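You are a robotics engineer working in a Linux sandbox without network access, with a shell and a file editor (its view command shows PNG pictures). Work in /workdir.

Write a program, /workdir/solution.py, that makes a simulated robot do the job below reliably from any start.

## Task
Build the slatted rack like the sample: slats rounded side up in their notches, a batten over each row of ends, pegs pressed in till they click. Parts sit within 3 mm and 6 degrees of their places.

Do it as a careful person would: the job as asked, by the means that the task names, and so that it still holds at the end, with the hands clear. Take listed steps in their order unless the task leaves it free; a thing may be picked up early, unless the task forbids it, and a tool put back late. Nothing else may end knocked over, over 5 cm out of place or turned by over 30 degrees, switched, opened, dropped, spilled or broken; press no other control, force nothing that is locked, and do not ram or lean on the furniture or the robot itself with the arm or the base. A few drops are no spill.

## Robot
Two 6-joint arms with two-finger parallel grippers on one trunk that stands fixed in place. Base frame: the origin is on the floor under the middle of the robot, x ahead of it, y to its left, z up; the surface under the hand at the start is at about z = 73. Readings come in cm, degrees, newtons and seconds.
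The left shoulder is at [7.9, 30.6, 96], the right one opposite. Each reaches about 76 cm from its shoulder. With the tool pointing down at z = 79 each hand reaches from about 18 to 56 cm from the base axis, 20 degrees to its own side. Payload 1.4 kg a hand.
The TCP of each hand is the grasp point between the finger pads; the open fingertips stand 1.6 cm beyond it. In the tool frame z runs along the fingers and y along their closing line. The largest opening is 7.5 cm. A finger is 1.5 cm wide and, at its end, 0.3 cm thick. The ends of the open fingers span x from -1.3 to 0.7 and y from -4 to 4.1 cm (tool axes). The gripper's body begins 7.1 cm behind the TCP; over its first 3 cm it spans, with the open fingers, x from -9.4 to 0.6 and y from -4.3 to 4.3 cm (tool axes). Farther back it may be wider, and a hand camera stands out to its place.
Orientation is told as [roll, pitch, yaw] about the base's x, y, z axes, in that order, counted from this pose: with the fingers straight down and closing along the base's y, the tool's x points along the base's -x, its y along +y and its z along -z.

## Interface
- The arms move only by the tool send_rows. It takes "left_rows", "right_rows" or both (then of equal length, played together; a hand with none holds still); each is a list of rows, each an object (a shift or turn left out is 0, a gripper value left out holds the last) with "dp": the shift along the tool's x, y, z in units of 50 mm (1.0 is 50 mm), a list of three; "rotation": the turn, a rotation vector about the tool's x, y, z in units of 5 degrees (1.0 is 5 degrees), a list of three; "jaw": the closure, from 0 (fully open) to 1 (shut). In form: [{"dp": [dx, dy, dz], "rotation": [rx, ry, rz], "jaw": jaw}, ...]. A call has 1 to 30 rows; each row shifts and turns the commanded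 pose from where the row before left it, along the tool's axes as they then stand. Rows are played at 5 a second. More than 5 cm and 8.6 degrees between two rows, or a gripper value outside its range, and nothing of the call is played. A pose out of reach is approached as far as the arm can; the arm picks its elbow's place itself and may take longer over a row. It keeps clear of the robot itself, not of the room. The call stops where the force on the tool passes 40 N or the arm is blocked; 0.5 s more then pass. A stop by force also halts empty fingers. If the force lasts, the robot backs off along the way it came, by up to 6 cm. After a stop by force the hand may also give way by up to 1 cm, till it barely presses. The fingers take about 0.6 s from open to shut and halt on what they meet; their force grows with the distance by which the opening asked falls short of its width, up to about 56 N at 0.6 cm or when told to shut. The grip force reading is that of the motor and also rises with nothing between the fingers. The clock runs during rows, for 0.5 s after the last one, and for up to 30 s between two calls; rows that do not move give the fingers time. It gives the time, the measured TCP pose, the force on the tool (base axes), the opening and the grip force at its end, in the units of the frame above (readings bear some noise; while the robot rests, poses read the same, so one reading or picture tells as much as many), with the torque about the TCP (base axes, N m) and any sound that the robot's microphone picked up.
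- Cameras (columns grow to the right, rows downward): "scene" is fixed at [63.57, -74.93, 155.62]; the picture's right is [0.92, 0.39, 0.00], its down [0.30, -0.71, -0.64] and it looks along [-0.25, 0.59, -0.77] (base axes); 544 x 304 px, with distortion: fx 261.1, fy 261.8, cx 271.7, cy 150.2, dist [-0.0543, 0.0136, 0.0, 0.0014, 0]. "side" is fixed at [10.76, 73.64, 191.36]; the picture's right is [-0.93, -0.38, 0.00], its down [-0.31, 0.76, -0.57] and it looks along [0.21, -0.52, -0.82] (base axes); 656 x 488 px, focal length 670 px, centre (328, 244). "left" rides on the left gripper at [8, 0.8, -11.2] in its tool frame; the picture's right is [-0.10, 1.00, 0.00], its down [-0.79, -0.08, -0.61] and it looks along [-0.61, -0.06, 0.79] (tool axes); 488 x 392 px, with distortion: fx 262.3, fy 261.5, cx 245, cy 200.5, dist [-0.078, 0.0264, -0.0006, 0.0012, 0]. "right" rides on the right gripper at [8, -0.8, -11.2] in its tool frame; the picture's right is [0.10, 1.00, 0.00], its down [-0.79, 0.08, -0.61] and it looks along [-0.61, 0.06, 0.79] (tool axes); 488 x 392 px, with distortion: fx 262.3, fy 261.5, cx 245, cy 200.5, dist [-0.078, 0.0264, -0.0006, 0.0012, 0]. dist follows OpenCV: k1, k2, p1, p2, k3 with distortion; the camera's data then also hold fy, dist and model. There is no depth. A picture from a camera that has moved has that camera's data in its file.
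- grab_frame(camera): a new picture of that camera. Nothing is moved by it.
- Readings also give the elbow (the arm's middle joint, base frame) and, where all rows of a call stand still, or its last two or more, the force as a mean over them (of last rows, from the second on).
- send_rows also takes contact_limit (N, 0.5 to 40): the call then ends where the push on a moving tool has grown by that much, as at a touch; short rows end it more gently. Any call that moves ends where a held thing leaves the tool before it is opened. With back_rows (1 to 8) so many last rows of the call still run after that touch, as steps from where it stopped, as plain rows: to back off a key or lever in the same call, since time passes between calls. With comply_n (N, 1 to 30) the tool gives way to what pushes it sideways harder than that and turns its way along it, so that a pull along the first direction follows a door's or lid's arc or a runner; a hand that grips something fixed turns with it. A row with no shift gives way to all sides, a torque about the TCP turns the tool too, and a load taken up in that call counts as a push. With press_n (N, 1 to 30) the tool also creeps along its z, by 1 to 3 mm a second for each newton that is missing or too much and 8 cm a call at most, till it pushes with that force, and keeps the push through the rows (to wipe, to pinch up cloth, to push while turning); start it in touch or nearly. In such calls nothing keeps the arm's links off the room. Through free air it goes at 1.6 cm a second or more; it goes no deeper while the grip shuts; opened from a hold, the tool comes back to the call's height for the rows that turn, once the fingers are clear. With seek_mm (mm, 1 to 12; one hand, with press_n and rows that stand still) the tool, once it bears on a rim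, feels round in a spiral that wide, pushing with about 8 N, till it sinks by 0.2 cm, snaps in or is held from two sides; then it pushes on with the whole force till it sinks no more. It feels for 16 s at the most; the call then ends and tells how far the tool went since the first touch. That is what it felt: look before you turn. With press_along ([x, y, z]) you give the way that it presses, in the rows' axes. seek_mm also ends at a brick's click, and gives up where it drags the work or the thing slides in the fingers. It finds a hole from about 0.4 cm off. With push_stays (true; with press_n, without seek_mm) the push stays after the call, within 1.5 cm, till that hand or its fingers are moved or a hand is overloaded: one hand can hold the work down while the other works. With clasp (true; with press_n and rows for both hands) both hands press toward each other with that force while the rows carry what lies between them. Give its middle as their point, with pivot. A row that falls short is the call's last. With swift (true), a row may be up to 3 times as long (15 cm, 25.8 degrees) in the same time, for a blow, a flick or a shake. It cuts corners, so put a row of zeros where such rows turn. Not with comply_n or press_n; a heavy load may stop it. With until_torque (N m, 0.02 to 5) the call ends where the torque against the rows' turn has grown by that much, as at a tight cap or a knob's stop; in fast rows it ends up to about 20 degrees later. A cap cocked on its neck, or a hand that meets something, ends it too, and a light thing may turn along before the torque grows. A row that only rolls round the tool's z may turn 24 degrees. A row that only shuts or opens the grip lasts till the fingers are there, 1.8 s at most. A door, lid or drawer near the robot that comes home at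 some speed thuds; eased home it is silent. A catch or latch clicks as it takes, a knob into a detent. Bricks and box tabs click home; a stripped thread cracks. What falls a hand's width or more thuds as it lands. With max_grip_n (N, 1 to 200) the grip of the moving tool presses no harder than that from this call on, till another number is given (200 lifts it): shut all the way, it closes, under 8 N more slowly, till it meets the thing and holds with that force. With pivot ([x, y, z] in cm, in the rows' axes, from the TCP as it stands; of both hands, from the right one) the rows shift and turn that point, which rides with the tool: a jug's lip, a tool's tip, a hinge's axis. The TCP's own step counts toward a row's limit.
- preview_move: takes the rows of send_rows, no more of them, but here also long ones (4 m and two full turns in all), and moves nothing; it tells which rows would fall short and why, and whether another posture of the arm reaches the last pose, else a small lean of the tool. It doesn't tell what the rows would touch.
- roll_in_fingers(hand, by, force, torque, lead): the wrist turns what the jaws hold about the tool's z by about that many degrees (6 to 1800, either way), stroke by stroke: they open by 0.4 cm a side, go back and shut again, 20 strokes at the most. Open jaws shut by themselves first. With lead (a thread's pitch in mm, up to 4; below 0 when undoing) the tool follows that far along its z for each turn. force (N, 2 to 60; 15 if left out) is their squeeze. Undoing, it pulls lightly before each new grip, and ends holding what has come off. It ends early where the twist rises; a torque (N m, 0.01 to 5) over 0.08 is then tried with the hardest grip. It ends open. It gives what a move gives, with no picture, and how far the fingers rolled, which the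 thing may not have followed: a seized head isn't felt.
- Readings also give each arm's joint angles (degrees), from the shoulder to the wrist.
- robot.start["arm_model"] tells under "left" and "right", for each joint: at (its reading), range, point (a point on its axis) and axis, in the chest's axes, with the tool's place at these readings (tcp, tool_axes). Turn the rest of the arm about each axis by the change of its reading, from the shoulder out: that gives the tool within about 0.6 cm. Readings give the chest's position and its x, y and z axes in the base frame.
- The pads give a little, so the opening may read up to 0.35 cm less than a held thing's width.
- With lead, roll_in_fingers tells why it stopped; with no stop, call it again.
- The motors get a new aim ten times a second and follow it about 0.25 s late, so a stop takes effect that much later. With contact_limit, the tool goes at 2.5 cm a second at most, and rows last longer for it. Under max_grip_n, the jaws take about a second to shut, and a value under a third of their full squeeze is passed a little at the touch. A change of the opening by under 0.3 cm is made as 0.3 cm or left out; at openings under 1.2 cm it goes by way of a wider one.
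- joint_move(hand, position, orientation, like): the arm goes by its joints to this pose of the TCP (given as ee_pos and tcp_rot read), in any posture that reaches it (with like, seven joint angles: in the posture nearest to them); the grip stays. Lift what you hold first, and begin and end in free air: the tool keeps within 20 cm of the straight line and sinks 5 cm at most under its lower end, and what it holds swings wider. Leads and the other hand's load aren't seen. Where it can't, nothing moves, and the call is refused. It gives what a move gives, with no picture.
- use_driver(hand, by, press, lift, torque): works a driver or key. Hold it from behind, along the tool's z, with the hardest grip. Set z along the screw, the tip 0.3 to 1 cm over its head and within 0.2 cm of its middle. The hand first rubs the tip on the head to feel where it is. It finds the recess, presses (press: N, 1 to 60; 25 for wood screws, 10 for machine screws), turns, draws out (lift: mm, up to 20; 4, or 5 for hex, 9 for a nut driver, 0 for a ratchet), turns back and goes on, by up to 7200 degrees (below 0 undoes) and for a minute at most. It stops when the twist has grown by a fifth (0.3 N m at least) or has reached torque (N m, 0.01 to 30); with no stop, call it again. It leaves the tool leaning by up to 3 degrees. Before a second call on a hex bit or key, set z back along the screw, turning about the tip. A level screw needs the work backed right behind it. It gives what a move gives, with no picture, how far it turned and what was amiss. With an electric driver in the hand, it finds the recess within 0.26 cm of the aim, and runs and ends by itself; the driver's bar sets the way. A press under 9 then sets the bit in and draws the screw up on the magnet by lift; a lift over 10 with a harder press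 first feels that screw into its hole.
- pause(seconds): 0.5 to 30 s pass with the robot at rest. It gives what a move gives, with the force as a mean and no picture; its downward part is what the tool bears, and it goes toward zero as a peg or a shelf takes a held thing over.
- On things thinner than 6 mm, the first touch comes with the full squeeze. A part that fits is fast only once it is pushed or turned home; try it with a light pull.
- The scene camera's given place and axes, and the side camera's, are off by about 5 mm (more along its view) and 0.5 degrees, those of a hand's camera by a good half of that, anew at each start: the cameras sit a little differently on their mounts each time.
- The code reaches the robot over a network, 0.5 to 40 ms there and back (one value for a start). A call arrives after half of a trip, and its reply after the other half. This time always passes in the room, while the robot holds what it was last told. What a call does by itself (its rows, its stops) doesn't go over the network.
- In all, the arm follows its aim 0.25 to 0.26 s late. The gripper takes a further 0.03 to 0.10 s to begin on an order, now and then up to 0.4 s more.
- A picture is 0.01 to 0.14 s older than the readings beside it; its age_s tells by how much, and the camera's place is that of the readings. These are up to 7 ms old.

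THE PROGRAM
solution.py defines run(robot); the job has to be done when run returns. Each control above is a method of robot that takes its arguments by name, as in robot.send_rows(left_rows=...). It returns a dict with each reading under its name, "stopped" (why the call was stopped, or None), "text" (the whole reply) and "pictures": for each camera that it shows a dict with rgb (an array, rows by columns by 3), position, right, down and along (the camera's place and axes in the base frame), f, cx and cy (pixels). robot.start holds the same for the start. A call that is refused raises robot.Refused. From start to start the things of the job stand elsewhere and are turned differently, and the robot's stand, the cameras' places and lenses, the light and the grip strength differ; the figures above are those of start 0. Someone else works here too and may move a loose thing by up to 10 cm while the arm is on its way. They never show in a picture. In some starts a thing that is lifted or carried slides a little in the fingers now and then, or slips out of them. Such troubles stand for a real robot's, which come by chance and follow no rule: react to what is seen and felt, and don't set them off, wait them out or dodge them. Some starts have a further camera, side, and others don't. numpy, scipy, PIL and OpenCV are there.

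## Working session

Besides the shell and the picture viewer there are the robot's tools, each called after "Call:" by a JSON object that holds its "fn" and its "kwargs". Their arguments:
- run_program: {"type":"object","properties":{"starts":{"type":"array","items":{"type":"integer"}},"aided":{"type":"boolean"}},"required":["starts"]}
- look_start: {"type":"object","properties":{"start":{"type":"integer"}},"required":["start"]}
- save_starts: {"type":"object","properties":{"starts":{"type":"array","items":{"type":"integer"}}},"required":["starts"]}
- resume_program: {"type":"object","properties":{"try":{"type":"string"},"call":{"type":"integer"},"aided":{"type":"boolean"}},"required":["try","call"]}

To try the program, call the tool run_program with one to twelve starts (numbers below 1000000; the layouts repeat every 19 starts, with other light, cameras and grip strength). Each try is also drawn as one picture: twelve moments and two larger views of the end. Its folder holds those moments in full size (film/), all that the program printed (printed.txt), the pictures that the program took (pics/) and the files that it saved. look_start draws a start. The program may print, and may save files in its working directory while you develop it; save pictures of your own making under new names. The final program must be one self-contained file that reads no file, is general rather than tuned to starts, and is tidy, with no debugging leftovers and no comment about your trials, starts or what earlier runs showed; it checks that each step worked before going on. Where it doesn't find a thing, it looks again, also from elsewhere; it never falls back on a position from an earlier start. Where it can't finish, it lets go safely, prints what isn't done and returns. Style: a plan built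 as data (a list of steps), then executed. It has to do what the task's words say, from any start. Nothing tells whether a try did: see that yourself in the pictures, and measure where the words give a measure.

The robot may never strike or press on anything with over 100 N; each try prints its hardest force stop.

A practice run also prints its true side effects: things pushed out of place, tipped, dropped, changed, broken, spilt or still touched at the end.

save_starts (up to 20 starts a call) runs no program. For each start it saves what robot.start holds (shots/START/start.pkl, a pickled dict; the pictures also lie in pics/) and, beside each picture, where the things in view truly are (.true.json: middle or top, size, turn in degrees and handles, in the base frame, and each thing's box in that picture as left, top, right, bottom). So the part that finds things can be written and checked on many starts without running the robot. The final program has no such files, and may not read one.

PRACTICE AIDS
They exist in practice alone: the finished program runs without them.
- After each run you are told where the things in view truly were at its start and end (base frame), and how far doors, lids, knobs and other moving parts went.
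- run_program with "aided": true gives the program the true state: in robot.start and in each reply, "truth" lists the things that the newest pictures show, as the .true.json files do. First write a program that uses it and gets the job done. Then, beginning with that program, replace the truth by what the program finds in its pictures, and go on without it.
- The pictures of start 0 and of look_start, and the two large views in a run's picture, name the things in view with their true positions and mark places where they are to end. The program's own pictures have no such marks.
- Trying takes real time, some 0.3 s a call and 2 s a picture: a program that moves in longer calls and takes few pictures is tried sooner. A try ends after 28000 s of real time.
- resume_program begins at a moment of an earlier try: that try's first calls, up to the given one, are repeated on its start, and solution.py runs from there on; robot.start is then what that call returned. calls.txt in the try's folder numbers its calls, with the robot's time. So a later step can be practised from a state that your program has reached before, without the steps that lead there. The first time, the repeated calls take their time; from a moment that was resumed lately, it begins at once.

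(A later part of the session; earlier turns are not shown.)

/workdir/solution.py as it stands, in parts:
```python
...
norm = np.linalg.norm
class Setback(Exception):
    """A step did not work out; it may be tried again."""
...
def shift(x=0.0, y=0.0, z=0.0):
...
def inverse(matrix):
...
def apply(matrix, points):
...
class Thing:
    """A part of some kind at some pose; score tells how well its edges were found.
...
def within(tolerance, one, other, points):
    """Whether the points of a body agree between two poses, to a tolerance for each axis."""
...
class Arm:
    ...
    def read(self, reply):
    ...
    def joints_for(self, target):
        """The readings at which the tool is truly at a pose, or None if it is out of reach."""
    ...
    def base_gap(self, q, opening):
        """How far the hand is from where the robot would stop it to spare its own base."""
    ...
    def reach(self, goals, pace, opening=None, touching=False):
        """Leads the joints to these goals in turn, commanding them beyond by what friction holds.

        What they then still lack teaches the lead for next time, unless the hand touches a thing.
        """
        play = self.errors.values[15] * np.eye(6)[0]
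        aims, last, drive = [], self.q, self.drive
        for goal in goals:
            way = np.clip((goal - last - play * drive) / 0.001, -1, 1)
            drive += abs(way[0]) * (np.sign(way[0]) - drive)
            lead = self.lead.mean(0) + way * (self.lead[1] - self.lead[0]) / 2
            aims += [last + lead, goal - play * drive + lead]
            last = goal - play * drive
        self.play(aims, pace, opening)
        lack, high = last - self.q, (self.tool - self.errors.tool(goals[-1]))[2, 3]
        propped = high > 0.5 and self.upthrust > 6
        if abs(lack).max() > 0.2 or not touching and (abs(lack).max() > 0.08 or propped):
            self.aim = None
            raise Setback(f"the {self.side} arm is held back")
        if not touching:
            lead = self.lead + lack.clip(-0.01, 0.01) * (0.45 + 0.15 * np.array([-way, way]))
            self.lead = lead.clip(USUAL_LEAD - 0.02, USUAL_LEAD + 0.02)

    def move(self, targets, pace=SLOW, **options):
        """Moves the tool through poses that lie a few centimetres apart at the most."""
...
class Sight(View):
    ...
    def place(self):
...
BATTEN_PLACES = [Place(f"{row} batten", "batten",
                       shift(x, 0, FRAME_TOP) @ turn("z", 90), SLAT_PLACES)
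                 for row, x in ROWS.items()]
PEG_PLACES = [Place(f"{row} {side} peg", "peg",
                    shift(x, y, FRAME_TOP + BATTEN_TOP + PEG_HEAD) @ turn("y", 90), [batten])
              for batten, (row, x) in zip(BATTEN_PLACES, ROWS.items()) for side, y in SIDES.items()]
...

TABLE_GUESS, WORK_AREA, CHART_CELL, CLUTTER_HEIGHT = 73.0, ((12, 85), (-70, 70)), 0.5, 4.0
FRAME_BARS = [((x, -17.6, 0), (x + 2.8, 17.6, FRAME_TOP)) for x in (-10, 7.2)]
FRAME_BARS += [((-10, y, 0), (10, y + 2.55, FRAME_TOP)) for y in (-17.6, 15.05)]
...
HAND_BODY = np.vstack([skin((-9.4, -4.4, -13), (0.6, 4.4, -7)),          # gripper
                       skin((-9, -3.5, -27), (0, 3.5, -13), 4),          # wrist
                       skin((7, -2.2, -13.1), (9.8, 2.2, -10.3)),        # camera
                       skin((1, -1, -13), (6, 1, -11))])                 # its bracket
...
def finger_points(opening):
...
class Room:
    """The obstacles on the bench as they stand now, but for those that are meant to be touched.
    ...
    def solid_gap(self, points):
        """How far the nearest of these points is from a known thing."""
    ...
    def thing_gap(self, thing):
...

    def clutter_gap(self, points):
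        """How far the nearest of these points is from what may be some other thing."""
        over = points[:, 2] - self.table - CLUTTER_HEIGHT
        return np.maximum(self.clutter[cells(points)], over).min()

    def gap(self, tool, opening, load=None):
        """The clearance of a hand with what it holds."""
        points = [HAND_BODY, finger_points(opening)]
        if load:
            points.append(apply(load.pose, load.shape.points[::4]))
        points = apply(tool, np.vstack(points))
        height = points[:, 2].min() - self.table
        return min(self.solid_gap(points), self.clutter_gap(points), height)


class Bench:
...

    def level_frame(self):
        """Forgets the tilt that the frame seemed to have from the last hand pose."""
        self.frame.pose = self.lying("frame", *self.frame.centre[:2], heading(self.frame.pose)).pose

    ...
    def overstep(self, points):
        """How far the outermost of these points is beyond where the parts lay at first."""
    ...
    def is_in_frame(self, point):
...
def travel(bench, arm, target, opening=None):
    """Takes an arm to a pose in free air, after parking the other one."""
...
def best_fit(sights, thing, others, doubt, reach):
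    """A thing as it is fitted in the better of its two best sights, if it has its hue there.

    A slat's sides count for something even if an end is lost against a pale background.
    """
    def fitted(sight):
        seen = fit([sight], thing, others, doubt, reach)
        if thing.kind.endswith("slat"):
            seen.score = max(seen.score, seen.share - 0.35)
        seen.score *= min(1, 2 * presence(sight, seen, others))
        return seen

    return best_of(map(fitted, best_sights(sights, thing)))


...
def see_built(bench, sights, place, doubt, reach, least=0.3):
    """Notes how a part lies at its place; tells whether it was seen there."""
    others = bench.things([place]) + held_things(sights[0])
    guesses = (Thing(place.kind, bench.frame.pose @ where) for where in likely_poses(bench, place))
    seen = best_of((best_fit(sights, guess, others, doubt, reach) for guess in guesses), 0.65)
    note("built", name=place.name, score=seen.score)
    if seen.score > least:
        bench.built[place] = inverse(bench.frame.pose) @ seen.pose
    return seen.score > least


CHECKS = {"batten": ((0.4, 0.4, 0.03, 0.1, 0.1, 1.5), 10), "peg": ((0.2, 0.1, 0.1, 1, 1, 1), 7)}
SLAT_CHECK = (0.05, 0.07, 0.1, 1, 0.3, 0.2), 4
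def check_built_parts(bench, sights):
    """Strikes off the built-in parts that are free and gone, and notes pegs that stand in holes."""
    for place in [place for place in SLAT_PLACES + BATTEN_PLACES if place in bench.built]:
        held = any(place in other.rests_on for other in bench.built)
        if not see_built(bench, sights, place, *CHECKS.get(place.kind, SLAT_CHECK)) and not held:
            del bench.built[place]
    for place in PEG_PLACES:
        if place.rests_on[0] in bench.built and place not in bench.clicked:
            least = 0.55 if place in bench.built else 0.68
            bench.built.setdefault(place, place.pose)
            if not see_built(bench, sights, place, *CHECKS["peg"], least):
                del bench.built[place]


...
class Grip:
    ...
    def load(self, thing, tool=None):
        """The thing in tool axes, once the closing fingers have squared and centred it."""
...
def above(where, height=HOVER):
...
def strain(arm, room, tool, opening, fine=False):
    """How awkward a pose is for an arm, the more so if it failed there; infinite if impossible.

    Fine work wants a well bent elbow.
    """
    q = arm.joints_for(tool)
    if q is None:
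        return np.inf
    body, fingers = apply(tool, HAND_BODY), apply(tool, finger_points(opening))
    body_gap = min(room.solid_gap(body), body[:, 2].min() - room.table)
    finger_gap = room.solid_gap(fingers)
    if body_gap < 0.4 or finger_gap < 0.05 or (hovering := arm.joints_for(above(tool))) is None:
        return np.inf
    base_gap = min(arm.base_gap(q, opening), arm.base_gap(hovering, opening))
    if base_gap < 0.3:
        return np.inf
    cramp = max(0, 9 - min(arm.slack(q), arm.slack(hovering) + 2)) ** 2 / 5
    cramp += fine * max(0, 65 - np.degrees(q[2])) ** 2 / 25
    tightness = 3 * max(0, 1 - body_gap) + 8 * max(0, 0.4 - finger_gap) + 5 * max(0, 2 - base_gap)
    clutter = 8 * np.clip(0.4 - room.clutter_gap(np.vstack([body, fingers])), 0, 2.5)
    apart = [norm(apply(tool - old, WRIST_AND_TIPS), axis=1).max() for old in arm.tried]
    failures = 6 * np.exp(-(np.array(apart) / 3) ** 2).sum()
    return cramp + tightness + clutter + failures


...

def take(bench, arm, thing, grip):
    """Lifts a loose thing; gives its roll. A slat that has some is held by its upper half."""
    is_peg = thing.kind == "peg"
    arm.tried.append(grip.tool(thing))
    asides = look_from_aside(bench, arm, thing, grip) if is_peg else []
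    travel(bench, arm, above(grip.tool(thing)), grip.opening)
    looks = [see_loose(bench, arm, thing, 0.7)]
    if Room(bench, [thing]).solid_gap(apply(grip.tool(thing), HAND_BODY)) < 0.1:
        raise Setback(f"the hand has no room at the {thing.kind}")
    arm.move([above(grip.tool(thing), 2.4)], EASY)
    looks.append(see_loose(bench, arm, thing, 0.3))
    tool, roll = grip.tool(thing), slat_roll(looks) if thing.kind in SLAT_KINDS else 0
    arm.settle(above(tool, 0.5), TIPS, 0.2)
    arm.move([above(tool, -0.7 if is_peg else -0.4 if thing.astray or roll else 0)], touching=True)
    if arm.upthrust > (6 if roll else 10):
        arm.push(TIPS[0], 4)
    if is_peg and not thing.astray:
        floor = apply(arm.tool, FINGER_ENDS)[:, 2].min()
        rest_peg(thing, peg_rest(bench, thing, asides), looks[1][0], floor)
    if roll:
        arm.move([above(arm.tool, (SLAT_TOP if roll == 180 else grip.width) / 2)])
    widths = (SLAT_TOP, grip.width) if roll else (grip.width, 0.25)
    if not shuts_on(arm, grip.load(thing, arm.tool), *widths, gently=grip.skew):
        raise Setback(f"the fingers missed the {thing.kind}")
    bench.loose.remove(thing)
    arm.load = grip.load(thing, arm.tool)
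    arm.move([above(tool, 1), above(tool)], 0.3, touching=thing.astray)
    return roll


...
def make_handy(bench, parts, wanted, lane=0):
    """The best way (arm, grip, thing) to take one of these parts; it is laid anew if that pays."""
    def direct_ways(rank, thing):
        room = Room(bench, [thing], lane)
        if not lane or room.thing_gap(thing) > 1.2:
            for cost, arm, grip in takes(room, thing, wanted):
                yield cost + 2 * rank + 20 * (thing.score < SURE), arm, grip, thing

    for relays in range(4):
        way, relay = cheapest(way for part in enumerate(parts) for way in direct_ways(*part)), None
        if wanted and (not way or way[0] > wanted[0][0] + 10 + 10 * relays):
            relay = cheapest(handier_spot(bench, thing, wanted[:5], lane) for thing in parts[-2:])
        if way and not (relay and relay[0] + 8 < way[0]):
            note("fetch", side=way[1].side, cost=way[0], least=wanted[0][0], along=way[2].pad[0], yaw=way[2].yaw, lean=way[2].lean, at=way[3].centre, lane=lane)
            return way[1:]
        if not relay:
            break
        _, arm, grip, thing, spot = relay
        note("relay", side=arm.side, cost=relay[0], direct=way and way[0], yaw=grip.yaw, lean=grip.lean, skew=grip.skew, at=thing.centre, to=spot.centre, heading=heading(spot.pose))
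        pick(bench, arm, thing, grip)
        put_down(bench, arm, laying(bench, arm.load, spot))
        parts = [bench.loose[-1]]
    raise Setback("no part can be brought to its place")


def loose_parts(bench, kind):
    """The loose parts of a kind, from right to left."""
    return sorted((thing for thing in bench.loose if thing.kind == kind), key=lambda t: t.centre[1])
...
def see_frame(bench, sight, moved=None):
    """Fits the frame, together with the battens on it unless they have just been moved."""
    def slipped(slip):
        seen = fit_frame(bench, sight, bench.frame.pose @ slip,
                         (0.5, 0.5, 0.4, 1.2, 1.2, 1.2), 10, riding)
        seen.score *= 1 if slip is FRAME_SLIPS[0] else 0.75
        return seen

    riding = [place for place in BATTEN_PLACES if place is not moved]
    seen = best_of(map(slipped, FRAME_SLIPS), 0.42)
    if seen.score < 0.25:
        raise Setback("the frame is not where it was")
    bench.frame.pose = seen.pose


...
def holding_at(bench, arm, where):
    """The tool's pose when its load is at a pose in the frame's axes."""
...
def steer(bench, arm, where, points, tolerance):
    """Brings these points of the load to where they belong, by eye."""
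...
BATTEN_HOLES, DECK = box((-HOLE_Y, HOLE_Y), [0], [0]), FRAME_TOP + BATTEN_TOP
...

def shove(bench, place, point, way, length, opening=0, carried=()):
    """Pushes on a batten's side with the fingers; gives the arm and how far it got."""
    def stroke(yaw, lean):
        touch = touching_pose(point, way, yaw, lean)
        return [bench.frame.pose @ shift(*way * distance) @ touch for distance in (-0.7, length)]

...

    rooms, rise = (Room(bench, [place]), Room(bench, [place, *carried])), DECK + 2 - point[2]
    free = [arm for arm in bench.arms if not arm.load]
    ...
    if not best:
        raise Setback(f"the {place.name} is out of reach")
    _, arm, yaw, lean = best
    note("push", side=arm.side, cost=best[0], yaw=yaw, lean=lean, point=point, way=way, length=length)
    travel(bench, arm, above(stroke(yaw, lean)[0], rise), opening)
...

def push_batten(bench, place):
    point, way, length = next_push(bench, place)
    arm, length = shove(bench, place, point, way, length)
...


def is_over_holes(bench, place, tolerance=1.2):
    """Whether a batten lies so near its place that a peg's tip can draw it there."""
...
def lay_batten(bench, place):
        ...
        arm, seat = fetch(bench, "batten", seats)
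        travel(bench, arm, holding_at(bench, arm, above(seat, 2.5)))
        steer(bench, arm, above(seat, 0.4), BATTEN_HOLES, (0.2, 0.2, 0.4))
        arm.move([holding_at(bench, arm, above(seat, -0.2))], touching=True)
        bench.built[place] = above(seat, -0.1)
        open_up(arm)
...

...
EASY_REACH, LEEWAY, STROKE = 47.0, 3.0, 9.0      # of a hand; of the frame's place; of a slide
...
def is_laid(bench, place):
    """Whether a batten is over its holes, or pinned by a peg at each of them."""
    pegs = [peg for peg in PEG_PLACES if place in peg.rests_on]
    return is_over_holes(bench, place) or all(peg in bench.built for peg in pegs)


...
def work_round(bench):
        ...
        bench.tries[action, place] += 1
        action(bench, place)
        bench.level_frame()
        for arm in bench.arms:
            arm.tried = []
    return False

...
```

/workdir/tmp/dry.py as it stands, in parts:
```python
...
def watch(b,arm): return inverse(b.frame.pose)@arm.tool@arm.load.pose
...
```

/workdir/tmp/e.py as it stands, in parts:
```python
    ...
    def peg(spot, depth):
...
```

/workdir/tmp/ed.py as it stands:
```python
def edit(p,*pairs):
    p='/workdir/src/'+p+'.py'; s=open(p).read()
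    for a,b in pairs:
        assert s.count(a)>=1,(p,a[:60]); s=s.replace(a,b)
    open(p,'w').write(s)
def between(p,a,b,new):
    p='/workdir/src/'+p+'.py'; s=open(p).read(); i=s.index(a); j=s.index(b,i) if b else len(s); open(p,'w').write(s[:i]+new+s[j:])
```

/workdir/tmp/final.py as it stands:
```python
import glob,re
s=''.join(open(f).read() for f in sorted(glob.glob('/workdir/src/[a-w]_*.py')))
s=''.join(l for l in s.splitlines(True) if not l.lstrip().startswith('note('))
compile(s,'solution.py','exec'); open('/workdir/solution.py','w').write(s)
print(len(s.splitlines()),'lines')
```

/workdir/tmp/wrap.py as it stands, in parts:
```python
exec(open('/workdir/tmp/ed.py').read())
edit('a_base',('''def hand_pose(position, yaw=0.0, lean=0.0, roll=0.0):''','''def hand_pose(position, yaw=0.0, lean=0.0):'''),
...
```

```bash
cd /workdir && cat > tmp/e1.py <<'EOF'
exec(open('/workdir/tmp/ed.py').read())
edit('d_arm',('''not touching and (abs(lack).max() > 0.08 or propped)''','''not touching and (abs(lack).max() > 0.06 or propped)'''))
edit('e_bench',
('''TABLE_GUESS, WORK_AREA, CHART_CELL, CLUTTER_HEIGHT = 73.0, ((12, 85), (-70, 70)), 0.5, 4.0
''','''TABLE_GUESS, WORK_AREA, CHART_CELL = 73.0, ((12, 85), (-70, 70)), 0.5
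LOW_CLUTTER, TALL_CLUTTER = 2.5, 4.0
DROOP = 0.05                     # how much lower a load may hang than it seems, per cm of it
'''),
('''    def clutter_gap(self, points):
        """How far the nearest of these points is from what may be some other thing."""
        over = points[:, 2] - self.table - CLUTTER_HEIGHT
''','''    def clutter_gap(self, points, height=TALL_CLUTTER):
        """How far the nearest of these points is from what may be some other thing."""
        over = points[:, 2] - self.table - height
'''),
('''        points = [HAND_BODY, finger_points(opening)]
        if load:
            points.append(apply(load.pose, load.shape.points[::4]))
        points = apply(tool, np.vstack(points))
''','''        points = apply(tool, np.vstack([HAND_BODY, finger_points(opening)]))
        if load:
            held = apply(load.pose, load.shape.points[::4])
            droop = np.outer(norm(held, axis=1), (0, 0, DROOP))
            points = np.vstack([points, apply(tool, held) - droop])
'''),
('''    def level_frame(self):
''','''    def parts_on(self, place):
        """How many of the built-in parts hold down the one at a place."""
        return sum(place in other.rests_on for other in self.built)

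    def level_frame(self):
'''),
('''    A slat's sides count for something even if an end is lost against a pale background.
''','''    The sides of a long part count for something even if its ends are not made out.
'''),
('''        if thing.kind.endswith("slat"):
            seen.score = max(seen.score, seen.share - 0.35)
''','''        if not thing.kind.endswith("peg"):
            seen.score = max(seen.score, seen.share - 0.35)
'''),
('''    """Notes how a part lies at its place; tells whether it was seen there."""
''','''    """Notes how a part lies at its place; tells whether it was seen there, borne by the frame."""
'''),
('''    if seen.score > least:
        bench.built[place] = inverse(bench.frame.pose) @ seen.pose
    return seen.score > least
''','''    if seen.score <= least or not (bench.is_in_frame(seen.centre) or bench.parts_on(place)):
        return False
    bench.built[place] = inverse(bench.frame.pose) @ seen.pose
    return True
'''),
('''        held = any(place in other.rests_on for other in bench.built)
        if not see_built(bench, sights, place, *CHECKS.get(place.kind, SLAT_CHECK)) and not held:
''','''        seen = see_built(bench, sights, place, *CHECKS.get(place.kind, SLAT_CHECK))
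        if not seen and not bench.parts_on(place):
'''))
edit('f_steps',
('''    clutter = 8 * np.clip(0.4 - room.clutter_gap(np.vstack([body, fingers])), 0, 2.5)
''','''    clutter = sum(weight * np.clip(0.6 - room.clutter_gap(np.vstack([body, fingers]), top), 0, 2.5)
                  for weight, top in ((14, LOW_CLUTTER), (4, TALL_CLUTTER)))
'''),
('''def take(bench, arm, thing, grip):
''','''def lowered(arm, tool, depth):
    """A pose up to this much lower, as far as the robot would let the hand come near its base."""
    for sink in np.arange(depth, 0, -0.1):
        q = arm.joints_for(above(tool, -sink - 0.5))
        if q is not None and arm.base_gap(q, arm.opening) > 0:
            return above(tool, -sink)
    return tool


def take(bench, arm, thing, grip):
'''),
('''    arm.move([above(tool, -0.7 if is_peg else -0.4 if thing.astray or roll else 0)], touching=True)
''','''    depth = 0.7 if is_peg else 0.4 if thing.astray or roll else 0
    arm.move([lowered(arm, tool, depth)], touching=True)
'''),
('''    """Fits the frame, together with the battens on it unless they have just been moved."""
''','''    """Fits the frame, together with the battens on it but for one that may have been moved."""
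'''),
('''    riding = [place for place in BATTEN_PLACES if place is not moved]
''','''    riding = [place for place in BATTEN_PLACES if place is not moved or bench.parts_on(place) == 2]
'''),
('''        travel(bench, arm, holding_at(bench, arm, above(seat, 2.5)))
        steer(bench, arm, above(seat, 0.4), BATTEN_HOLES, (0.2, 0.2, 0.4))
        arm.move([holding_at(bench, arm, above(seat, -0.2))], touching=True)
''','''        travel(bench, arm, holding_at(bench, arm, above(seat, 3.5)))
        steer(bench, arm, above(seat, 2), BATTEN_HOLES, (0.6, 0.6, 1))
        steer(bench, arm, above(seat, 0.4), BATTEN_HOLES, (0.2, 0.2, 0.4))
        arm.move([holding_at(bench, arm, above(seat, -0.2))], touching=True)
        if not within((1.3, 2, 2), watch(bench, arm), seat, BATTEN_HOLES):
            raise Setback("the batten is caught beside its place")
'''),
('''def shove(bench, place, point, way, length, opening=0, carried=()):
    """Pushes on a batten's side with the fingers; gives the arm and how far it got."""
''','''def shove(bench, part, point, way, length, opening=0, carried=()):
    """Pushes a part on or at the frame with the fingers; gives the arm and how far it got."""
'''),
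('''(Room(bench, [place]), Room(bench, [place, *carried]))''','''(Room(bench, [part]), Room(bench, [part, *carried]))'''),
('''        raise Setback(f"the {place.name} is out of reach")
    _, arm, yaw, lean = best
''','''        raise Setback(f"the {part.kind} cannot be pushed")
    _, arm, yaw, lean = best
'''),
('''def push_batten(bench, place):
''','''def push_clear(bench, thing):
    """Pushes a long part that lies against the frame along itself, so that an end stands out."""
    def merit(sign):
        moved = Thing(thing.kind, thing.pose @ shift(sign * STROKE))
        points = apply(moved.pose, moved.shape.points[::4])
        space = min(room.solid_gap(points), room.clutter_gap(points), 3 - bench.overstep(points), 2)
        return 10 * space + norm(moved.centre - bench.frame.centre)

    room, where = Room(bench, [thing, bench.frame]), inverse(bench.frame.pose) @ thing.pose
    sign = max((1, -1), key=merit)
    end = apply(where, (-sign * thing.shape.corners[:, 0].max(), 0, 0.4))
    shove(bench, thing, end, sign * where[:3, 0], STROKE)
    raise Setback(f"a {thing.kind} lay against the frame")


def push_batten(bench, place):
'''),
('''        parts = [bench.loose[-1]]
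    raise Setback("no part can be brought to its place")
''','''        parts = [bench.loose[-1]]
    for thing in parts:
        if thing.kind != "peg" and Room(bench, bench.loose).thing_gap(thing) < 1.5:
            push_clear(bench, thing)
    raise Setback("no part can be brought to its place")
'''))
edit('g_plan',
('''    pegs = [peg for peg in PEG_PLACES if place in peg.rests_on]
    return is_over_holes(bench, place) or all(peg in bench.built for peg in pegs)
''','''    return is_over_holes(bench, place) or bench.parts_on(place) == 2
'''),
('''        action(bench, place)
        bench.level_frame()
        for arm in bench.arms:
            arm.tried = []
''','''        failed = [list(arm.tried) for arm in bench.arms]
        action(bench, place)
        bench.level_frame()
        for arm, poses in zip(bench.arms, failed):
            arm.tried = poses
'''))
EOF
python tmp/e1.py; python tmp/final.py; awk 'length>100' solution.py; (OMP_NUM_THREADS=1 timeout 570 python tmp/dry.py)
```

```text
2404 lines
0 (15): (3) (2) (0) r-30/2:32q132 r-30/6:27q76 [r-30,0/4] ~l-30/1 [r-10,0/1] ~r-39/0 (11) r-39/1:32q83 l-30/2:30q78 (11) 23s
1 (15): (9) (2) (2) (2) (2) r30/5:32q101 [r30,0/2] l-39/0:32q101 [r25,0/6] ~l-39/0 [r-10,0/1] ~r-39/0 (11) r-39/1:27q74 l-39/2:26q61 (11) 21s
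2 (15): (4) (2) (2) r-30/2:25q135 r-39/7:25q66 [r-10,0/6] ~l-30/5 [r38,0/6] ~r-39/0 (11) r-39/1:30q71 l-30/6:31q89 (11) 18s
3 (15): (5) (2) (2) (1) r30/7:32q118 [r-10,0/4] r-39/2:26q67 [r10,0/49] [l10,0/1] ~l-39/0 [r25,0/6] ~r-39/0 (11) r-39/1:30q82 l-39/1:29q65 (11) 22s
4 (15): (8) (2) (2) (2) (1) r30/5:31q78 [r10,0/1] l-39/0:28q108 [r30,0/13] ~l-39/0 [r30,0/2] ~r-39/0 (11) r-39/1:28q62 l-39/1:27q78 (11) 19s
5 (15): (8) (2) (2) (2) (1) r30/5:32q88 [r10,0/1] l-39/0:32q121 [r38,0/46] ~l-39/16 [r-10,0/1] ~r-39/0 (11) r-39/1:28q68 l30/5:29q79 (11) 21s
6 (15): (8) (2) (2) (2) (1) [r-10,0/1] r-39/0:32q115 [r-10,0/3] r-39/2:24q72 P10:29q74 [r30,0/2] ~l-39/0 [r10,0/2] ~r-39/0 (11) r-39/1:28q64 l-39/1:27q67 (11) 20s
7 (15): [l42,25/8] (4) (2) (2) r30/5:32q104 r-30/8:17q71 P10:32q102 [r-10,0/26] [l-10,0/1] ~l-39/0 [r30,0/2] ~r-39/0 (9) r-39/1:28q76 l-39/1:30q66 (10) 21s
8 (15): (1) (1) r30/5:32q113 [r10,0/3] r-39/1:28q72 [r-10,0/12] ~l-39/0 [r10,0/2] ~r-39/0 (11) r-39/1:32q87 l-39/1:29q66 (11) 20s
9 (15): [l12,0/6] (5) (2) (2) (1) r30/5:32q106 [r-10,0/1] l-39/0:32q120 [r25,0/39] [l-10,0/1] ~l-39/0 [r10,0/2] ~r-39/0 (12) r-39/1:30q72 l-39/1:29q76 (11) 22s
10 (15): [l22,0/1] r30/5:32q121 [r-10,0/5] l-39/0:32q142 [l30,0/31] ~l-39/0 [r-10,0/1] ~r-39/0 (8) r-39/1:30q78 l-39/1:32q96 (10) 20s
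11 (15): (8) (2) (2) (2) (1) r30/8:31q75 [r10,0/1] l-39/0:32q114 [l38,0/6] ~l-39/0 [r-10,0/1] ~r-39/0 (11) r-39/1:27q75 l-39/1:28q62 (11) 22s
12 (15): [l42,25/44] [r12,0/31] (9) (2) (2) (2) (2) r30/7:32q90 l30/7:32q90 [l10,0/2] ~l-39/0 [r-10,0/1] ~r-39/0 (11) r-39/1:27q67 l-39/1:27q67 (11) 24s
13 (15): (8) (2) (2) (2) (1) r-30/4:32q121 r-39/6:24q72 P10:29q74 [r-10,0/26] [l10,0/1] ~l-39/0 [r10,0/1] ~r-39/0 (11) r-39/1:28q64 l-39/1:27q67 (11) 21s
14 (15): (4) (2) (2) r-39/0:31q128 l30/5:32q119 [l10,0/3] ~l-39/0 [r-39,0/0] ~r-39/0 (11) r-39/1:29q72 l-39/1:31q83 (11) 19s
15 (15): (8) (2) (2) (2) (1) r-39/3:32q119 [r-10,0/1] l-39/0:32q109 [r30,0/3] ~l-30/1 [r-10,0/1] ~r-39/0 (11) r-39/1:28q71 l-30/2:28q83 (11) 20s
16 (15): (1) (1) r-39/0:32q138 r-39/2:27q74 [l-30,0/0] ~l-39/0 ~r-39/1 (10) r-39/1:32q97 l-39/1:30q75 (11) 16s
17 (15): r-39/6:22q138 P10:32q102 [r-10,0/1] l-39/0:32q138 [r-10,0/9] ~l-39/4 [r-10,0/1] ~r-39/0 (8) r-39/1:30q66 l30/5:31q77 (9) 25s
18 (15): (4) (2) (2) r-39/1:30q132 r-30/4:20q62 P10:32q93 [l-10,0/1] ~l-39/0 ~r-39/0 (12) r-39/1:31q82 l-39/1:29q76 (11) 16s
```

```bash
cd /workdir && ls && wc -l src/* solution.py && ls runs | tail -15
```

```text
devlib.py
exp1.py
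exp2.py
exp3.py
exp4.py
exp5.py
exp6.py
exp7.py
kin.py
pics
runs
shots
solution.py
src
start0
tmp
vis0.py
vis1.py
    75 src/a_base.py
   145 src/b_shapes.py
   328 src/c_vision.py
   292 src/d_arm.py
   489 src/e_bench.py
   964 src/f_steps.py
   128 src/g_plan.py
    62 src/x_dev.py
  2404 solution.py
  4887 total
045_start30
046_start30
047_start30
048_start50
048_start51
048_start52
048_start53
048_start54
048_start55
048_start56
048_start57
048_start58
048_start59
048_start60
048_start61
```

```bash
cd /workdir && cat src/g_plan.py && cat tmp/mk.py && cat tmp/final.py
```

```text
# ---------------------------------------------------------------- the plan

def is_stuck(bench, arm):
    """Whether a held peg is so deep at one of the frame's holes that it may be in it."""
    tip = abs(tip_of(bench, arm))
    return norm(tip[:2] - (HOLE_X, HOLE_Y)) < 1.5 and tip[2] < FRAME_TOP + 0.2


def clear_hands(bench):
    """Lays down whatever is held and parks both arms."""
    for arm in bench.arms:
        if arm.load:
            arm.grip(0, max_grip_n=200)
        if arm.load and arm.opening < 0.25:
            open_up(arm)
        if arm.load and arm.load.kind == "peg" and is_stuck(bench, arm):
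            leave_peg(bench, arm)
        if arm.aim is None or arm.tool[2, 3] < bench.table + 9:
            arm.back_off(bench.table + 12)
        if arm.load:
            lay_aside(bench, arm)
    for arm in bench.arms:
        if bench.site is None:
            arm.go_by_joints(arm.parking)
        else:
            travel(bench, arm, arm.parking)


def is_tidy(bench, _):
    return not any(thing.astray for thing in bench.loose)


def is_in(bench, place):
    return place in bench.built


def is_laid(bench, place):
    """Whether a batten is over its holes, or pinned by a peg at each of them."""
    return is_over_holes(bench, place) or bench.parts_on(place) == 2


def has_clicked(bench, place):
    return place in bench.clicked


def is_laid_out(bench, place):
    return place in bench.laid_out or place in bench.built or drawn_by(bench) > LEEWAY


def is_near(bench, _):
    return wanted_draw(bench) < LEEWAY


def is_back(bench, _):
    return drawn_by(bench) < LEEWAY


def peg_steps(places):
    return [step for place in places
            for step in ((set_peg, place, is_in), (press_peg, place, has_clicked))]


# Each step is an action, the place that it works on, and the test of whether it is done.
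PLAN = ([(put_right, RACK, is_tidy)]
        + [(seat_slat, place, is_in) for place in SLAT_PLACES]
        + [(lay_batten, place, is_laid) for place in BATTEN_PLACES]
        + peg_steps(PEG_PLACES[2:])
        + [(lay_out_peg, place, is_laid_out) for place in reversed(PEG_PLACES[:2])]
        + [(draw_rack_near, RACK, is_near)]
        + peg_steps(PEG_PLACES[:2])
        + [(push_rack_back, RACK, is_back)])
MOST_TRIES = {"lay_out_peg": 3, "draw_rack_near": 4}         # of steps that only ease the work
PATIENCE = 7                         # rounds that may pass without getting further


def steps_left(bench):
    if bench.outline is None:
        return [step[:2] for step in PLAN]
    return [(action, place) for action, place, is_done in PLAN if not is_done(bench, place)
            and bench.tries[action, place] < MOST_TRIES.get(action.__name__, np.inf)]


def work_round(bench):
    """Takes stock and does the steps that are left; tells whether there were none."""
    clear_hands(bench)
    take_stock(bench)
    for count in range(2 * len(PLAN)):
        if not steps_left(bench):
            return count == 0
        action, place = steps_left(bench)[0]
        bench.tries[action, place] += 1
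        failed = [list(arm.tried) for arm in bench.arms]
        action(bench, place)
        bench.level_frame()
        for arm, poses in zip(bench.arms, failed):
            arm.tried = poses
    return False


def attempt(action, bench):
    """What an action gives, or None after a setback."""
    try:
        return action(bench)
    except (Setback, bench.arms[0].robot.Refused) as setback:
        print("Setback:", setback)
        return None


def wind_up(bench):
    """Leaves the hands empty and parked, and the rack where it stood; tells whether that is so."""
    clear_hands(bench)
    if bench.tries[draw_rack_near, RACK] and not is_back(bench, RACK):
        push_rack_back(bench, RACK)
        return False
    return True


def run(robot):
    """Works through the plan till a fresh look finds every step done."""
    bench, most, idle_rounds = Bench(robot), 0, 0
    while idle_rounds < PATIENCE and not attempt(work_round, bench):
        done = len(bench.built) + len(bench.clicked)
        most, idle_rounds = max(most, done), 0 if done > most else idle_rounds + 1
    if not any(attempt(wind_up, bench) for _ in range(4)):
        attempt(clear_hands, bench)
    undone = [f"{action.__name__} ({place.name})" for action, place in steps_left(bench)]
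    print("Not done: " + ", ".join(undone) if undone else "The rack is built.")
"""python tmp/mk.py [RUN 'step name' [nth]] [extra.py]: builds the dev solution.py"""
import sys,glob,pickle
args=[a for a in sys.argv[1:] if not a.endswith('.py')]
s=''.join(open(f).read() for f in sorted(glob.glob('/workdir/src/[a-x]_*.py')))
if args:
    d=(glob.glob(f'/workdir/runs/{args[0]}') or sorted(glob.glob(f'/workdir/runs/{args[0]}*')))[0]; L=pickle.load(open(d+'/log.pkl','rb'))
    st=[e for e in L if e['tag']=='place' and e['name'].startswith(args[1])][int(args[2]) if len(args)>2 else 0]['state']
    s+=f"STATE = pickle.loads({pickle.dumps(st)!r})\n"; print('resume',d.split('/')[-1],'call',st['call'])
s+=''.join(open(a).read() for a in sys.argv[1:] if a.endswith('.py'))
compile(s,'solution.py','exec'); open('/workdir/solution.py','w').write(s)
import glob,re
s=''.join(open(f).read() for f in sorted(glob.glob('/workdir/src/[a-w]_*.py')))
s=''.join(l for l in s.splitlines(True) if not l.lstrip().startswith('note('))
compile(s,'solution.py','exec'); open('/workdir/solution.py','w').write(s)
print(len(s.splitlines()),'lines')
```

```bash
cd /workdir && cat src/a_base.py src/d_arm.py
```

```text
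"""Builds the slatted rack: nine slats, two battens, four pegs.

Lengths are in cm. A pose is a 4 x 4 matrix. The hand cameras find every part by fitting
its drawing to the edges in a picture, and steer it to its place relative to the frame.
"""
import collections
import itertools
import re

import cv2
import numpy as np
from scipy.optimize import least_squares
from scipy.spatial import ConvexHull
from scipy.spatial.transform import Rotation

norm = np.linalg.norm


class Setback(Exception):
    """A step did not work out; it may be tried again."""


# ---------------------------------------------------------------- poses

def pose(rotation=np.eye(3), position=(0, 0, 0)):
    matrix = np.eye(4)
    matrix[:3, :3], matrix[:3, 3] = rotation, position
    return matrix


def shift(x=0.0, y=0.0, z=0.0):
    return pose(position=(x, y, z))


def twist(vector):
    """The pose for a shift (first three numbers) and a rotation vector (last three)."""
    return pose(cv2.Rodrigues(np.array(vector[3:], float))[0], vector[:3])


def turn(axis, degrees):
    return twist(np.radians(degrees) * np.eye(6)[3 + "xyz".index(axis)])


def untwist(matrix):
    return np.r_[matrix[:3, 3], Rotation.from_matrix(matrix[:3, :3]).as_rotvec()]


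def inverse(matrix):
    return pose(matrix[:3, :3].T, -matrix[:3, :3].T @ matrix[:3, 3])


def apply(matrix, points):
    return np.asarray(points, float) @ matrix[:3, :3].T + matrix[:3, 3]


def squared_up(rotation):
    left, _, right = np.linalg.svd(rotation)
    return left @ right


def heading(matrix):
    return np.degrees(np.arctan2(matrix[1, 0], matrix[0, 0]))


def blend(start, end, share):
    return start @ twist(untwist(inverse(start) @ end) * share)


FINGERS_DOWN = pose(np.diag([-1.0, 1.0, -1.0]))


def hand_pose(position, yaw=0.0, lean=0.0):
    """A tool pose; with a positive lean the fingers point ahead and the camera sinks."""
    return shift(*position) @ turn("z", yaw) @ turn("y", -lean) @ FINGERS_DOWN


# ---------------------------------------------------------------- the arms

JOINTS = [0, 1, 3, 4, 5, 6]      # of the seven angles in a reading, those that move


class Chain:
    """The kinematics of one arm, as its motors tell them."""

    def __init__(self, model, chest):
        self.home = np.radians(model["at"])[JOINTS]
        self.limits = np.radians(model["range"])[JOINTS].T
        self.points = apply(chest, np.array(model["point"])[JOINTS])
        axes = np.array(model["axis"])[JOINTS] @ chest[:3, :3].T
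        self.axes = axes / norm(axes, axis=1, keepdims=True)
        self.tool = chest @ pose(squared_up(np.array(model["tool_axes"]).T), model["tcp"])
        self.screws = np.zeros((6, 4, 4))
        for screw, point, axis in zip(self.screws, self.points, self.axes):
            screw[:3, :3], screw[:3, 3] = np.cross(np.eye(3), axis), np.cross(point, axis)

    def links(self, q):
        angle = (q - self.home)[:, None, None]
        steps = np.eye(4) + np.sin(angle) * self.screws
        steps += (1 - np.cos(angle)) * (self.screws @ self.screws)
        return np.array(list(itertools.accumulate(steps, np.matmul)))

    def forward(self, q):
        return self.links(q)[-1] @ self.tool

    def jacobian(self, q):
        """The tool's pose and how it shifts and turns with each joint."""
        links = self.links(q)
        tool = links[-1] @ self.tool
        axes = (links[:, :3, :3] @ self.axes[:, :, None])[..., 0]
        points = (links[:, :3, :3] @ self.points[:, :, None])[..., 0] + links[:, :3, 3]
        return tool, np.vstack([np.cross(axes, tool[:3, 3] - points).T, axes.T])

    def solve(self, target, q):
        """The joint angles for a pose, sought from q, and by how much they miss it."""
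        weight = np.array([1, 1, 1, 15, 15, 15])
        for _ in range(30):
            tool, jacobian = self.jacobian(q)
            rotation = cv2.Rodrigues(target[:3, :3] @ tool[:3, :3].T)[0][:, 0]
            error = np.r_[target[:3, 3] - tool[:3, 3], rotation] * weight
            jacobian = jacobian * weight[:, None]
            step = np.linalg.solve(jacobian.T @ jacobian + 0.3 * np.eye(6), jacobian.T @ error)
            last, q = q, np.clip(q + step * min(1, 0.4 / (abs(step).max() + 1e-12)), *self.limits)
            if abs(q - last).max() < 2e-5:
                break
        return q, norm(error)


class Errors:
    """How the true joints and camera differ from the readings: learnt from pictures."""

    DOUBT = np.r_[np.radians([0.6, 0.6, 0.6, 2, 2, 3]),    # joint offsets
                  0.3, 0.3, 0.3, np.radians([0.4] * 3),    # camera mount
                  np.radians([0.05, 0.08, 0.3, 0.1])]      # give of three joints, play of the first
    USUAL = np.r_[np.zeros(12), np.radians([0.06, 0.06, 0.35, -0.15])]

    def __init__(self, chain, mount):
        self.chain, self.given_mount, self.values = chain, mount, self.USUAL

    def weight_torques(self, q):
        links = self.chain.links(q)
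        points = (links[:, :3, :3] @ self.chain.points[:, :, None])[..., 0] + links[:, :3, 3]
        axis = links[1, :3, :3] @ self.chain.axes[1]
        hand = apply(links[-1] @ self.chain.tool, (-3, 0, -8))
        centres = np.array([points[1] + points[2], points[2] + points[3], points[3] + hand]) / 2
        centres, weights = np.vstack([centres, hand]), np.array([14, 10, 8, 9]) / 100
        lever = np.cross((0, 0, -1), axis)
        signs = self.chain.axes[1:4] @ self.chain.axes[1]
        return signs * [weights[i:] @ (centres[i:] - points[i + 1]) @ lever for i in range(3)]

    def joint_errors(self, q, drive, values):
        errors = values[:6].copy()
        errors[1:4] += values[12:15] * self.weight_torques(q)
        errors[0] += values[15] * drive
        return errors

    def tool(self, q, drive=0.0, values=None):
        values = self.values if values is None else values
        return self.chain.forward(q + self.joint_errors(q, drive, values))

    def mount(self, values=None):
        return self.given_mount @ twist((self.values if values is None else values)[6:12])


FRICTION = np.radians([0.25, 0.75, 0.55, 0.42, 0.42, 0.38])
USUAL_LEAD = np.array([-FRICTION, FRICTION])
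STIFFNESS = np.array([8000, 8000, 8000, 1000, 1000, 1000])       # N cm per radian
MOST_BEND = np.array([0.14, 0.165, 0.11, 0.125])                 # more counts as a blocked arm
WRIST_BEND, MOST_SLANT = 0.08, 0.3                               # radians; N per N
BRISK, EASY, SLOW = 1.0, 0.5, 0.12
BASE_PLATE = (16.4, 43.5, 85.2)      # its front, sides and top, with the room that the robot keeps
GRIPPER_HULL = box(np.linspace(-8.9, 0.5, 5), (-1, 0, 1), np.linspace(-12, -3.2, 5))
CAMERA_HULL = turned((4, 1), (7.2, 1.9), (9.8, 1.5), (10.4, 0)) - (0, 0, 11.5)


def outside(beyond):
    """The least distance from a box, of points that lie this far beyond its faces."""
    return (norm(beyond.clip(0), axis=-1) + beyond.max(-1).clip(None, 0)).min()


def within(tolerance, one, other, points):
    """Whether the points of a body agree between two poses, to a tolerance for each axis."""
    return norm((apply(one, points) - apply(other, points)) / tolerance, axis=1).max() < 1


class Arm:
    """One arm: its joints as read (q) and as commanded (aim), its load, the upward force on it."""

    def __init__(self, robot, side):
        start = robot.start
        self.robot, self.side, self.sign = robot, side, 1 if side == "left" else -1
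        chest = pose(squared_up(np.array(start["chest axes"]).T), start["chest position"])
        self.chain = Chain(start["arm_model"][side], chest)
        self.parking = hand_pose((29, 36 * self.sign, 99), lean=8)
        self.q, self.drive, self.clicked = self.chain.home, 0.0, False
        self.read(start)
        picture = robot.grab_frame(camera=side)["pictures"][side]
        mount = inverse(self.chain.forward(self.q)) @ camera_pose(picture)
        self.errors = Errors(self.chain, mount)
        self.aim, self.lead = None, USUAL_LEAD
        self.load, self.tried = None, []

    def read(self, reply):
        angles = Rotation.from_euler("xyz", reply[f"{self.side}_tcp_rot"], degrees=True)
        self.note_tool(pose(angles.as_matrix(), reply[f"{self.side}_ee_pos"]) @ FINGERS_DOWN,
                       np.radians(reply[f"{self.side}_joint angles"])[JOINTS])
        self.opening, self.reply = reply[f"{self.side}_opening"], reply
        self.upthrust = reply[f"{self.side}_ft_force"][2]
        self.clicked |= bool(re.search("heard:.*(snap|click)", reply["text"]))

    def note_tool(self, tool, angles):
        """Refines the joint angles by the tool's reading, and follows the first joint's play."""
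        last, self.q = self.q, self.chain.solve(tool, angles)[0]
        self.drive = np.clip(self.drive + (self.q[0] - last[0]) / -Errors.USUAL[15], -1, 1)

    @property
    def tool(self):
        return self.errors.tool(self.q, self.drive)

    def joints_for(self, target):
        """The readings at which the tool is truly at a pose, or None if it is out of reach."""
        offset = apply(target, (-4.4, 0, -16.6)) - self.chain.points[0]
        bearing = np.arctan2(offset[1], offset[0])
        ahead = target @ FINGERS_DOWN
        roll = (bearing - np.arctan2(-ahead[0, 1], ahead[1, 1]) + np.pi) % (2 * np.pi) - np.pi
        if norm(offset[:2]) > 62 or abs(roll) > 2.4:
            return None
        guess = np.array([-self.sign * bearing, 0.5, 1.6, 0.8, np.pi / 2, -self.sign * roll])
        q, miss = self.chain.solve(target, guess)
        q = q - self.errors.joint_errors(q, 0, self.errors.values)
        return q if miss < 0.02 and self.slack(q) > 0 else None

    def slack(self, q):
        """How many degrees the joints are from their limits and the elbow from being straight."""
        (low, high), both = self.chain.limits, np.array([q, q + self.errors.values[:6]])
        return np.degrees(min((both - low).min(), (high - both).min(), (q[2] - 0.27) / 2)) - 3

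    def base_gap(self, q, opening):
        """How far the hand is from where the robot would stop it to spare its own base."""
        hull = np.vstack([GRIPPER_HULL * (1, 4.4 + opening / 5, 1), CAMERA_HULL])
        return outside(abs(apply(self.chain.forward(q), hull)) - BASE_PLATE)

    def send(self, rows, **options):
        self.read(self.robot.send_rows(**{f"{self.side}_rows": rows}, **options))
        if self.reply["stopped"] or re.search("out of reach|short", self.reply["text"]):
            self.aim = None
            raise Setback(self.reply["stopped"] or f"the {self.side} arm fell short")

    def play(self, aims, pace, opening=None, rows_per_call=30):
        """Takes the command through these joint angles, easing into and out of each."""
        rows, limits = [], np.array([4, 0.14]) * pace
        for last, aim in zip([self.aim, *aims], aims):
            for count in itertools.count(1):
                shares = (1 - np.cos(np.linspace(0, np.pi, count + 1))) / 2
                poses = [self.chain.forward(last + (aim - last) * share) for share in shares]
                steps = np.array([untwist(inverse(a) @ b) for a, b in zip(poses, poses[1:])])
                if (norm(steps.reshape(-1, 2, 3), axis=2) < limits).all():
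                    break
            rows += [{"dp": list(step[:3] / 5), "rotation": list(np.degrees(step[3:]) / 5)}
                     for step in steps]
        if opening is not None:
            rows[0]["jaw"] = 1 - opening / FULL_OPENING
        self.aim = aims[-1]
        for i in range(0, len(rows), rows_per_call):
            self.send(rows[i:i + rows_per_call])

    def reach(self, goals, pace, opening=None, touching=False):
        """Leads the joints to these goals in turn, commanding them beyond by what friction holds.

        What they then still lack teaches the lead for next time, unless the hand touches a thing.
        """
        play = self.errors.values[15] * np.eye(6)[0]
        aims, last, drive = [], self.q, self.drive
        for goal in goals:
            way = np.clip((goal - last - play * drive) / 0.001, -1, 1)
            drive += abs(way[0]) * (np.sign(way[0]) - drive)
            lead = self.lead.mean(0) + way * (self.lead[1] - self.lead[0]) / 2
            aims += [last + lead, goal - play * drive + lead]
            last = goal - play * drive
        self.play(aims, pace, opening)
        lack, high = last - self.q, (self.tool - self.errors.tool(goals[-1]))[2, 3]
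        propped = high > 0.5 and self.upthrust > 6
        if abs(lack).max() > 0.2 or not touching and (abs(lack).max() > 0.06 or propped):
            self.aim = None
            raise Setback(f"the {self.side} arm is held back")
        if not touching:
            lead = self.lead + lack.clip(-0.01, 0.01) * (0.45 + 0.15 * np.array([-way, way]))
            self.lead = lead.clip(USUAL_LEAD - 0.02, USUAL_LEAD + 0.02)

    def move(self, targets, pace=SLOW, **options):
        """Moves the tool through poses that lie a few centimetres apart at the most."""
        goals = [self.joints_for(target) for target in targets]
        if any(goal is None for goal in goals):
            raise Setback(f"the {self.side} arm does not reach")
        self.reach(goals, pace, **options)

    def settle(self, target, points, tolerance):
        """Moves on to a pose till these points (in tool axes) read within the tolerance."""
        for _ in range(4):
            if not within(tolerance, self.tool, target, points):
                self.move([target])

    def bend(self, q, point, force):
        """By how much the soft joints must be overdriven to push down with a point of the tool.

        Where the wrist is too weak for that, the push slants a little along the hand.
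        """
        tool, jacobian = self.chain.jacobian(q)
        moves = jacobian[:3] + np.cross(jacobian[3:].T, tool[:3, :3] @ point).T
        out = np.cross(jacobian[3:, 1], (0, 0, 1)) @ moves / STIFFNESS
        down = -force * moves[2] / STIFFNESS
        slant = (np.clip(down[3], -WRIST_BEND, WRIST_BEND) - down[3]) / out[3]
        return down + out * np.clip(slant, -MOST_SLANT * force, MOST_SLANT * force)

    def strength(self, q, point):
        """The hardest push in a posture that does not count as a blocked arm."""
        return next(force for force in range(32, 0, -1)
                    if (abs(self.bend(q, point, force)[:4]) < MOST_BEND).all())

    def push(self, point, force):
        bend = self.bend(self.q, point, force)
        aim = self.q + self.lead.mean(0) + np.tanh(bend / FRICTION) * FRICTION + bend
        self.play([aim], 0.2, rows_per_call=3)

    def grip(self, opening, **options):
        still = {"dp": [0, 0, 0]}
        self.send([{**still, "jaw": 1 - opening / FULL_OPENING}, still, still], **options)

    def go_by_joints(self, tool):
        """Moves through free air to a pose as it reads, after which the command is known."""
        angles = Rotation.from_matrix((tool @ FINGERS_DOWN)[:3, :3]).as_euler("xyz", degrees=True)
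        self.read(self.robot.joint_move(hand=self.side, position=list(tool[:3, 3]),
                                        orientation=list(angles),
                                        like=self.reply[f"{self.side}_joint angles"]))
        self.aim = self.chain.solve(tool, self.q)[0]

    def back_off(self, height):
        """Rises into free air and takes up the command anew, as after a stop."""
        rise = int(height - self.tool[2, 3])
        if rise > 0:
            rows = [{"dp": list(self.tool[2, :3] / 5)}] * rise
            self.read(self.robot.send_rows(**{f"{self.side}_rows": rows}))
        bending = max(0, 0.8 - self.q[2]) * np.array([0, -0.5, 1, -0.5, 0, 0])
        try:
            self.go_by_joints(self.chain.forward(self.q + bending))
        except self.robot.Refused:
            self.go_by_joints(self.parking)

    def look(self):
        picture = self.robot.grab_frame(camera=self.side)["pictures"][self.side]
        self.note_tool(camera_pose(picture) @ inverse(self.errors.given_mount), self.q)
        return Sight(self, picture)


class Sight(View):
    """A hand camera's view, with the readings that it was taken at."""

    def __init__(self, arm, picture):
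        super().__init__(picture, None)
        self.arm, self.q, self.drive, self.opening = arm, arm.q, arm.drive, arm.opening
        self.place()

    def place(self):
        self.tool, mount = self.arm.errors.tool(self.q, self.drive), self.arm.errors.mount()
        self.pose = self.tool @ mount
        hand = finger_solids(self.opening, FINGER) + [PALM]
        self.hidden = self.cover([apply(inverse(mount), solid) for solid in hand])
```

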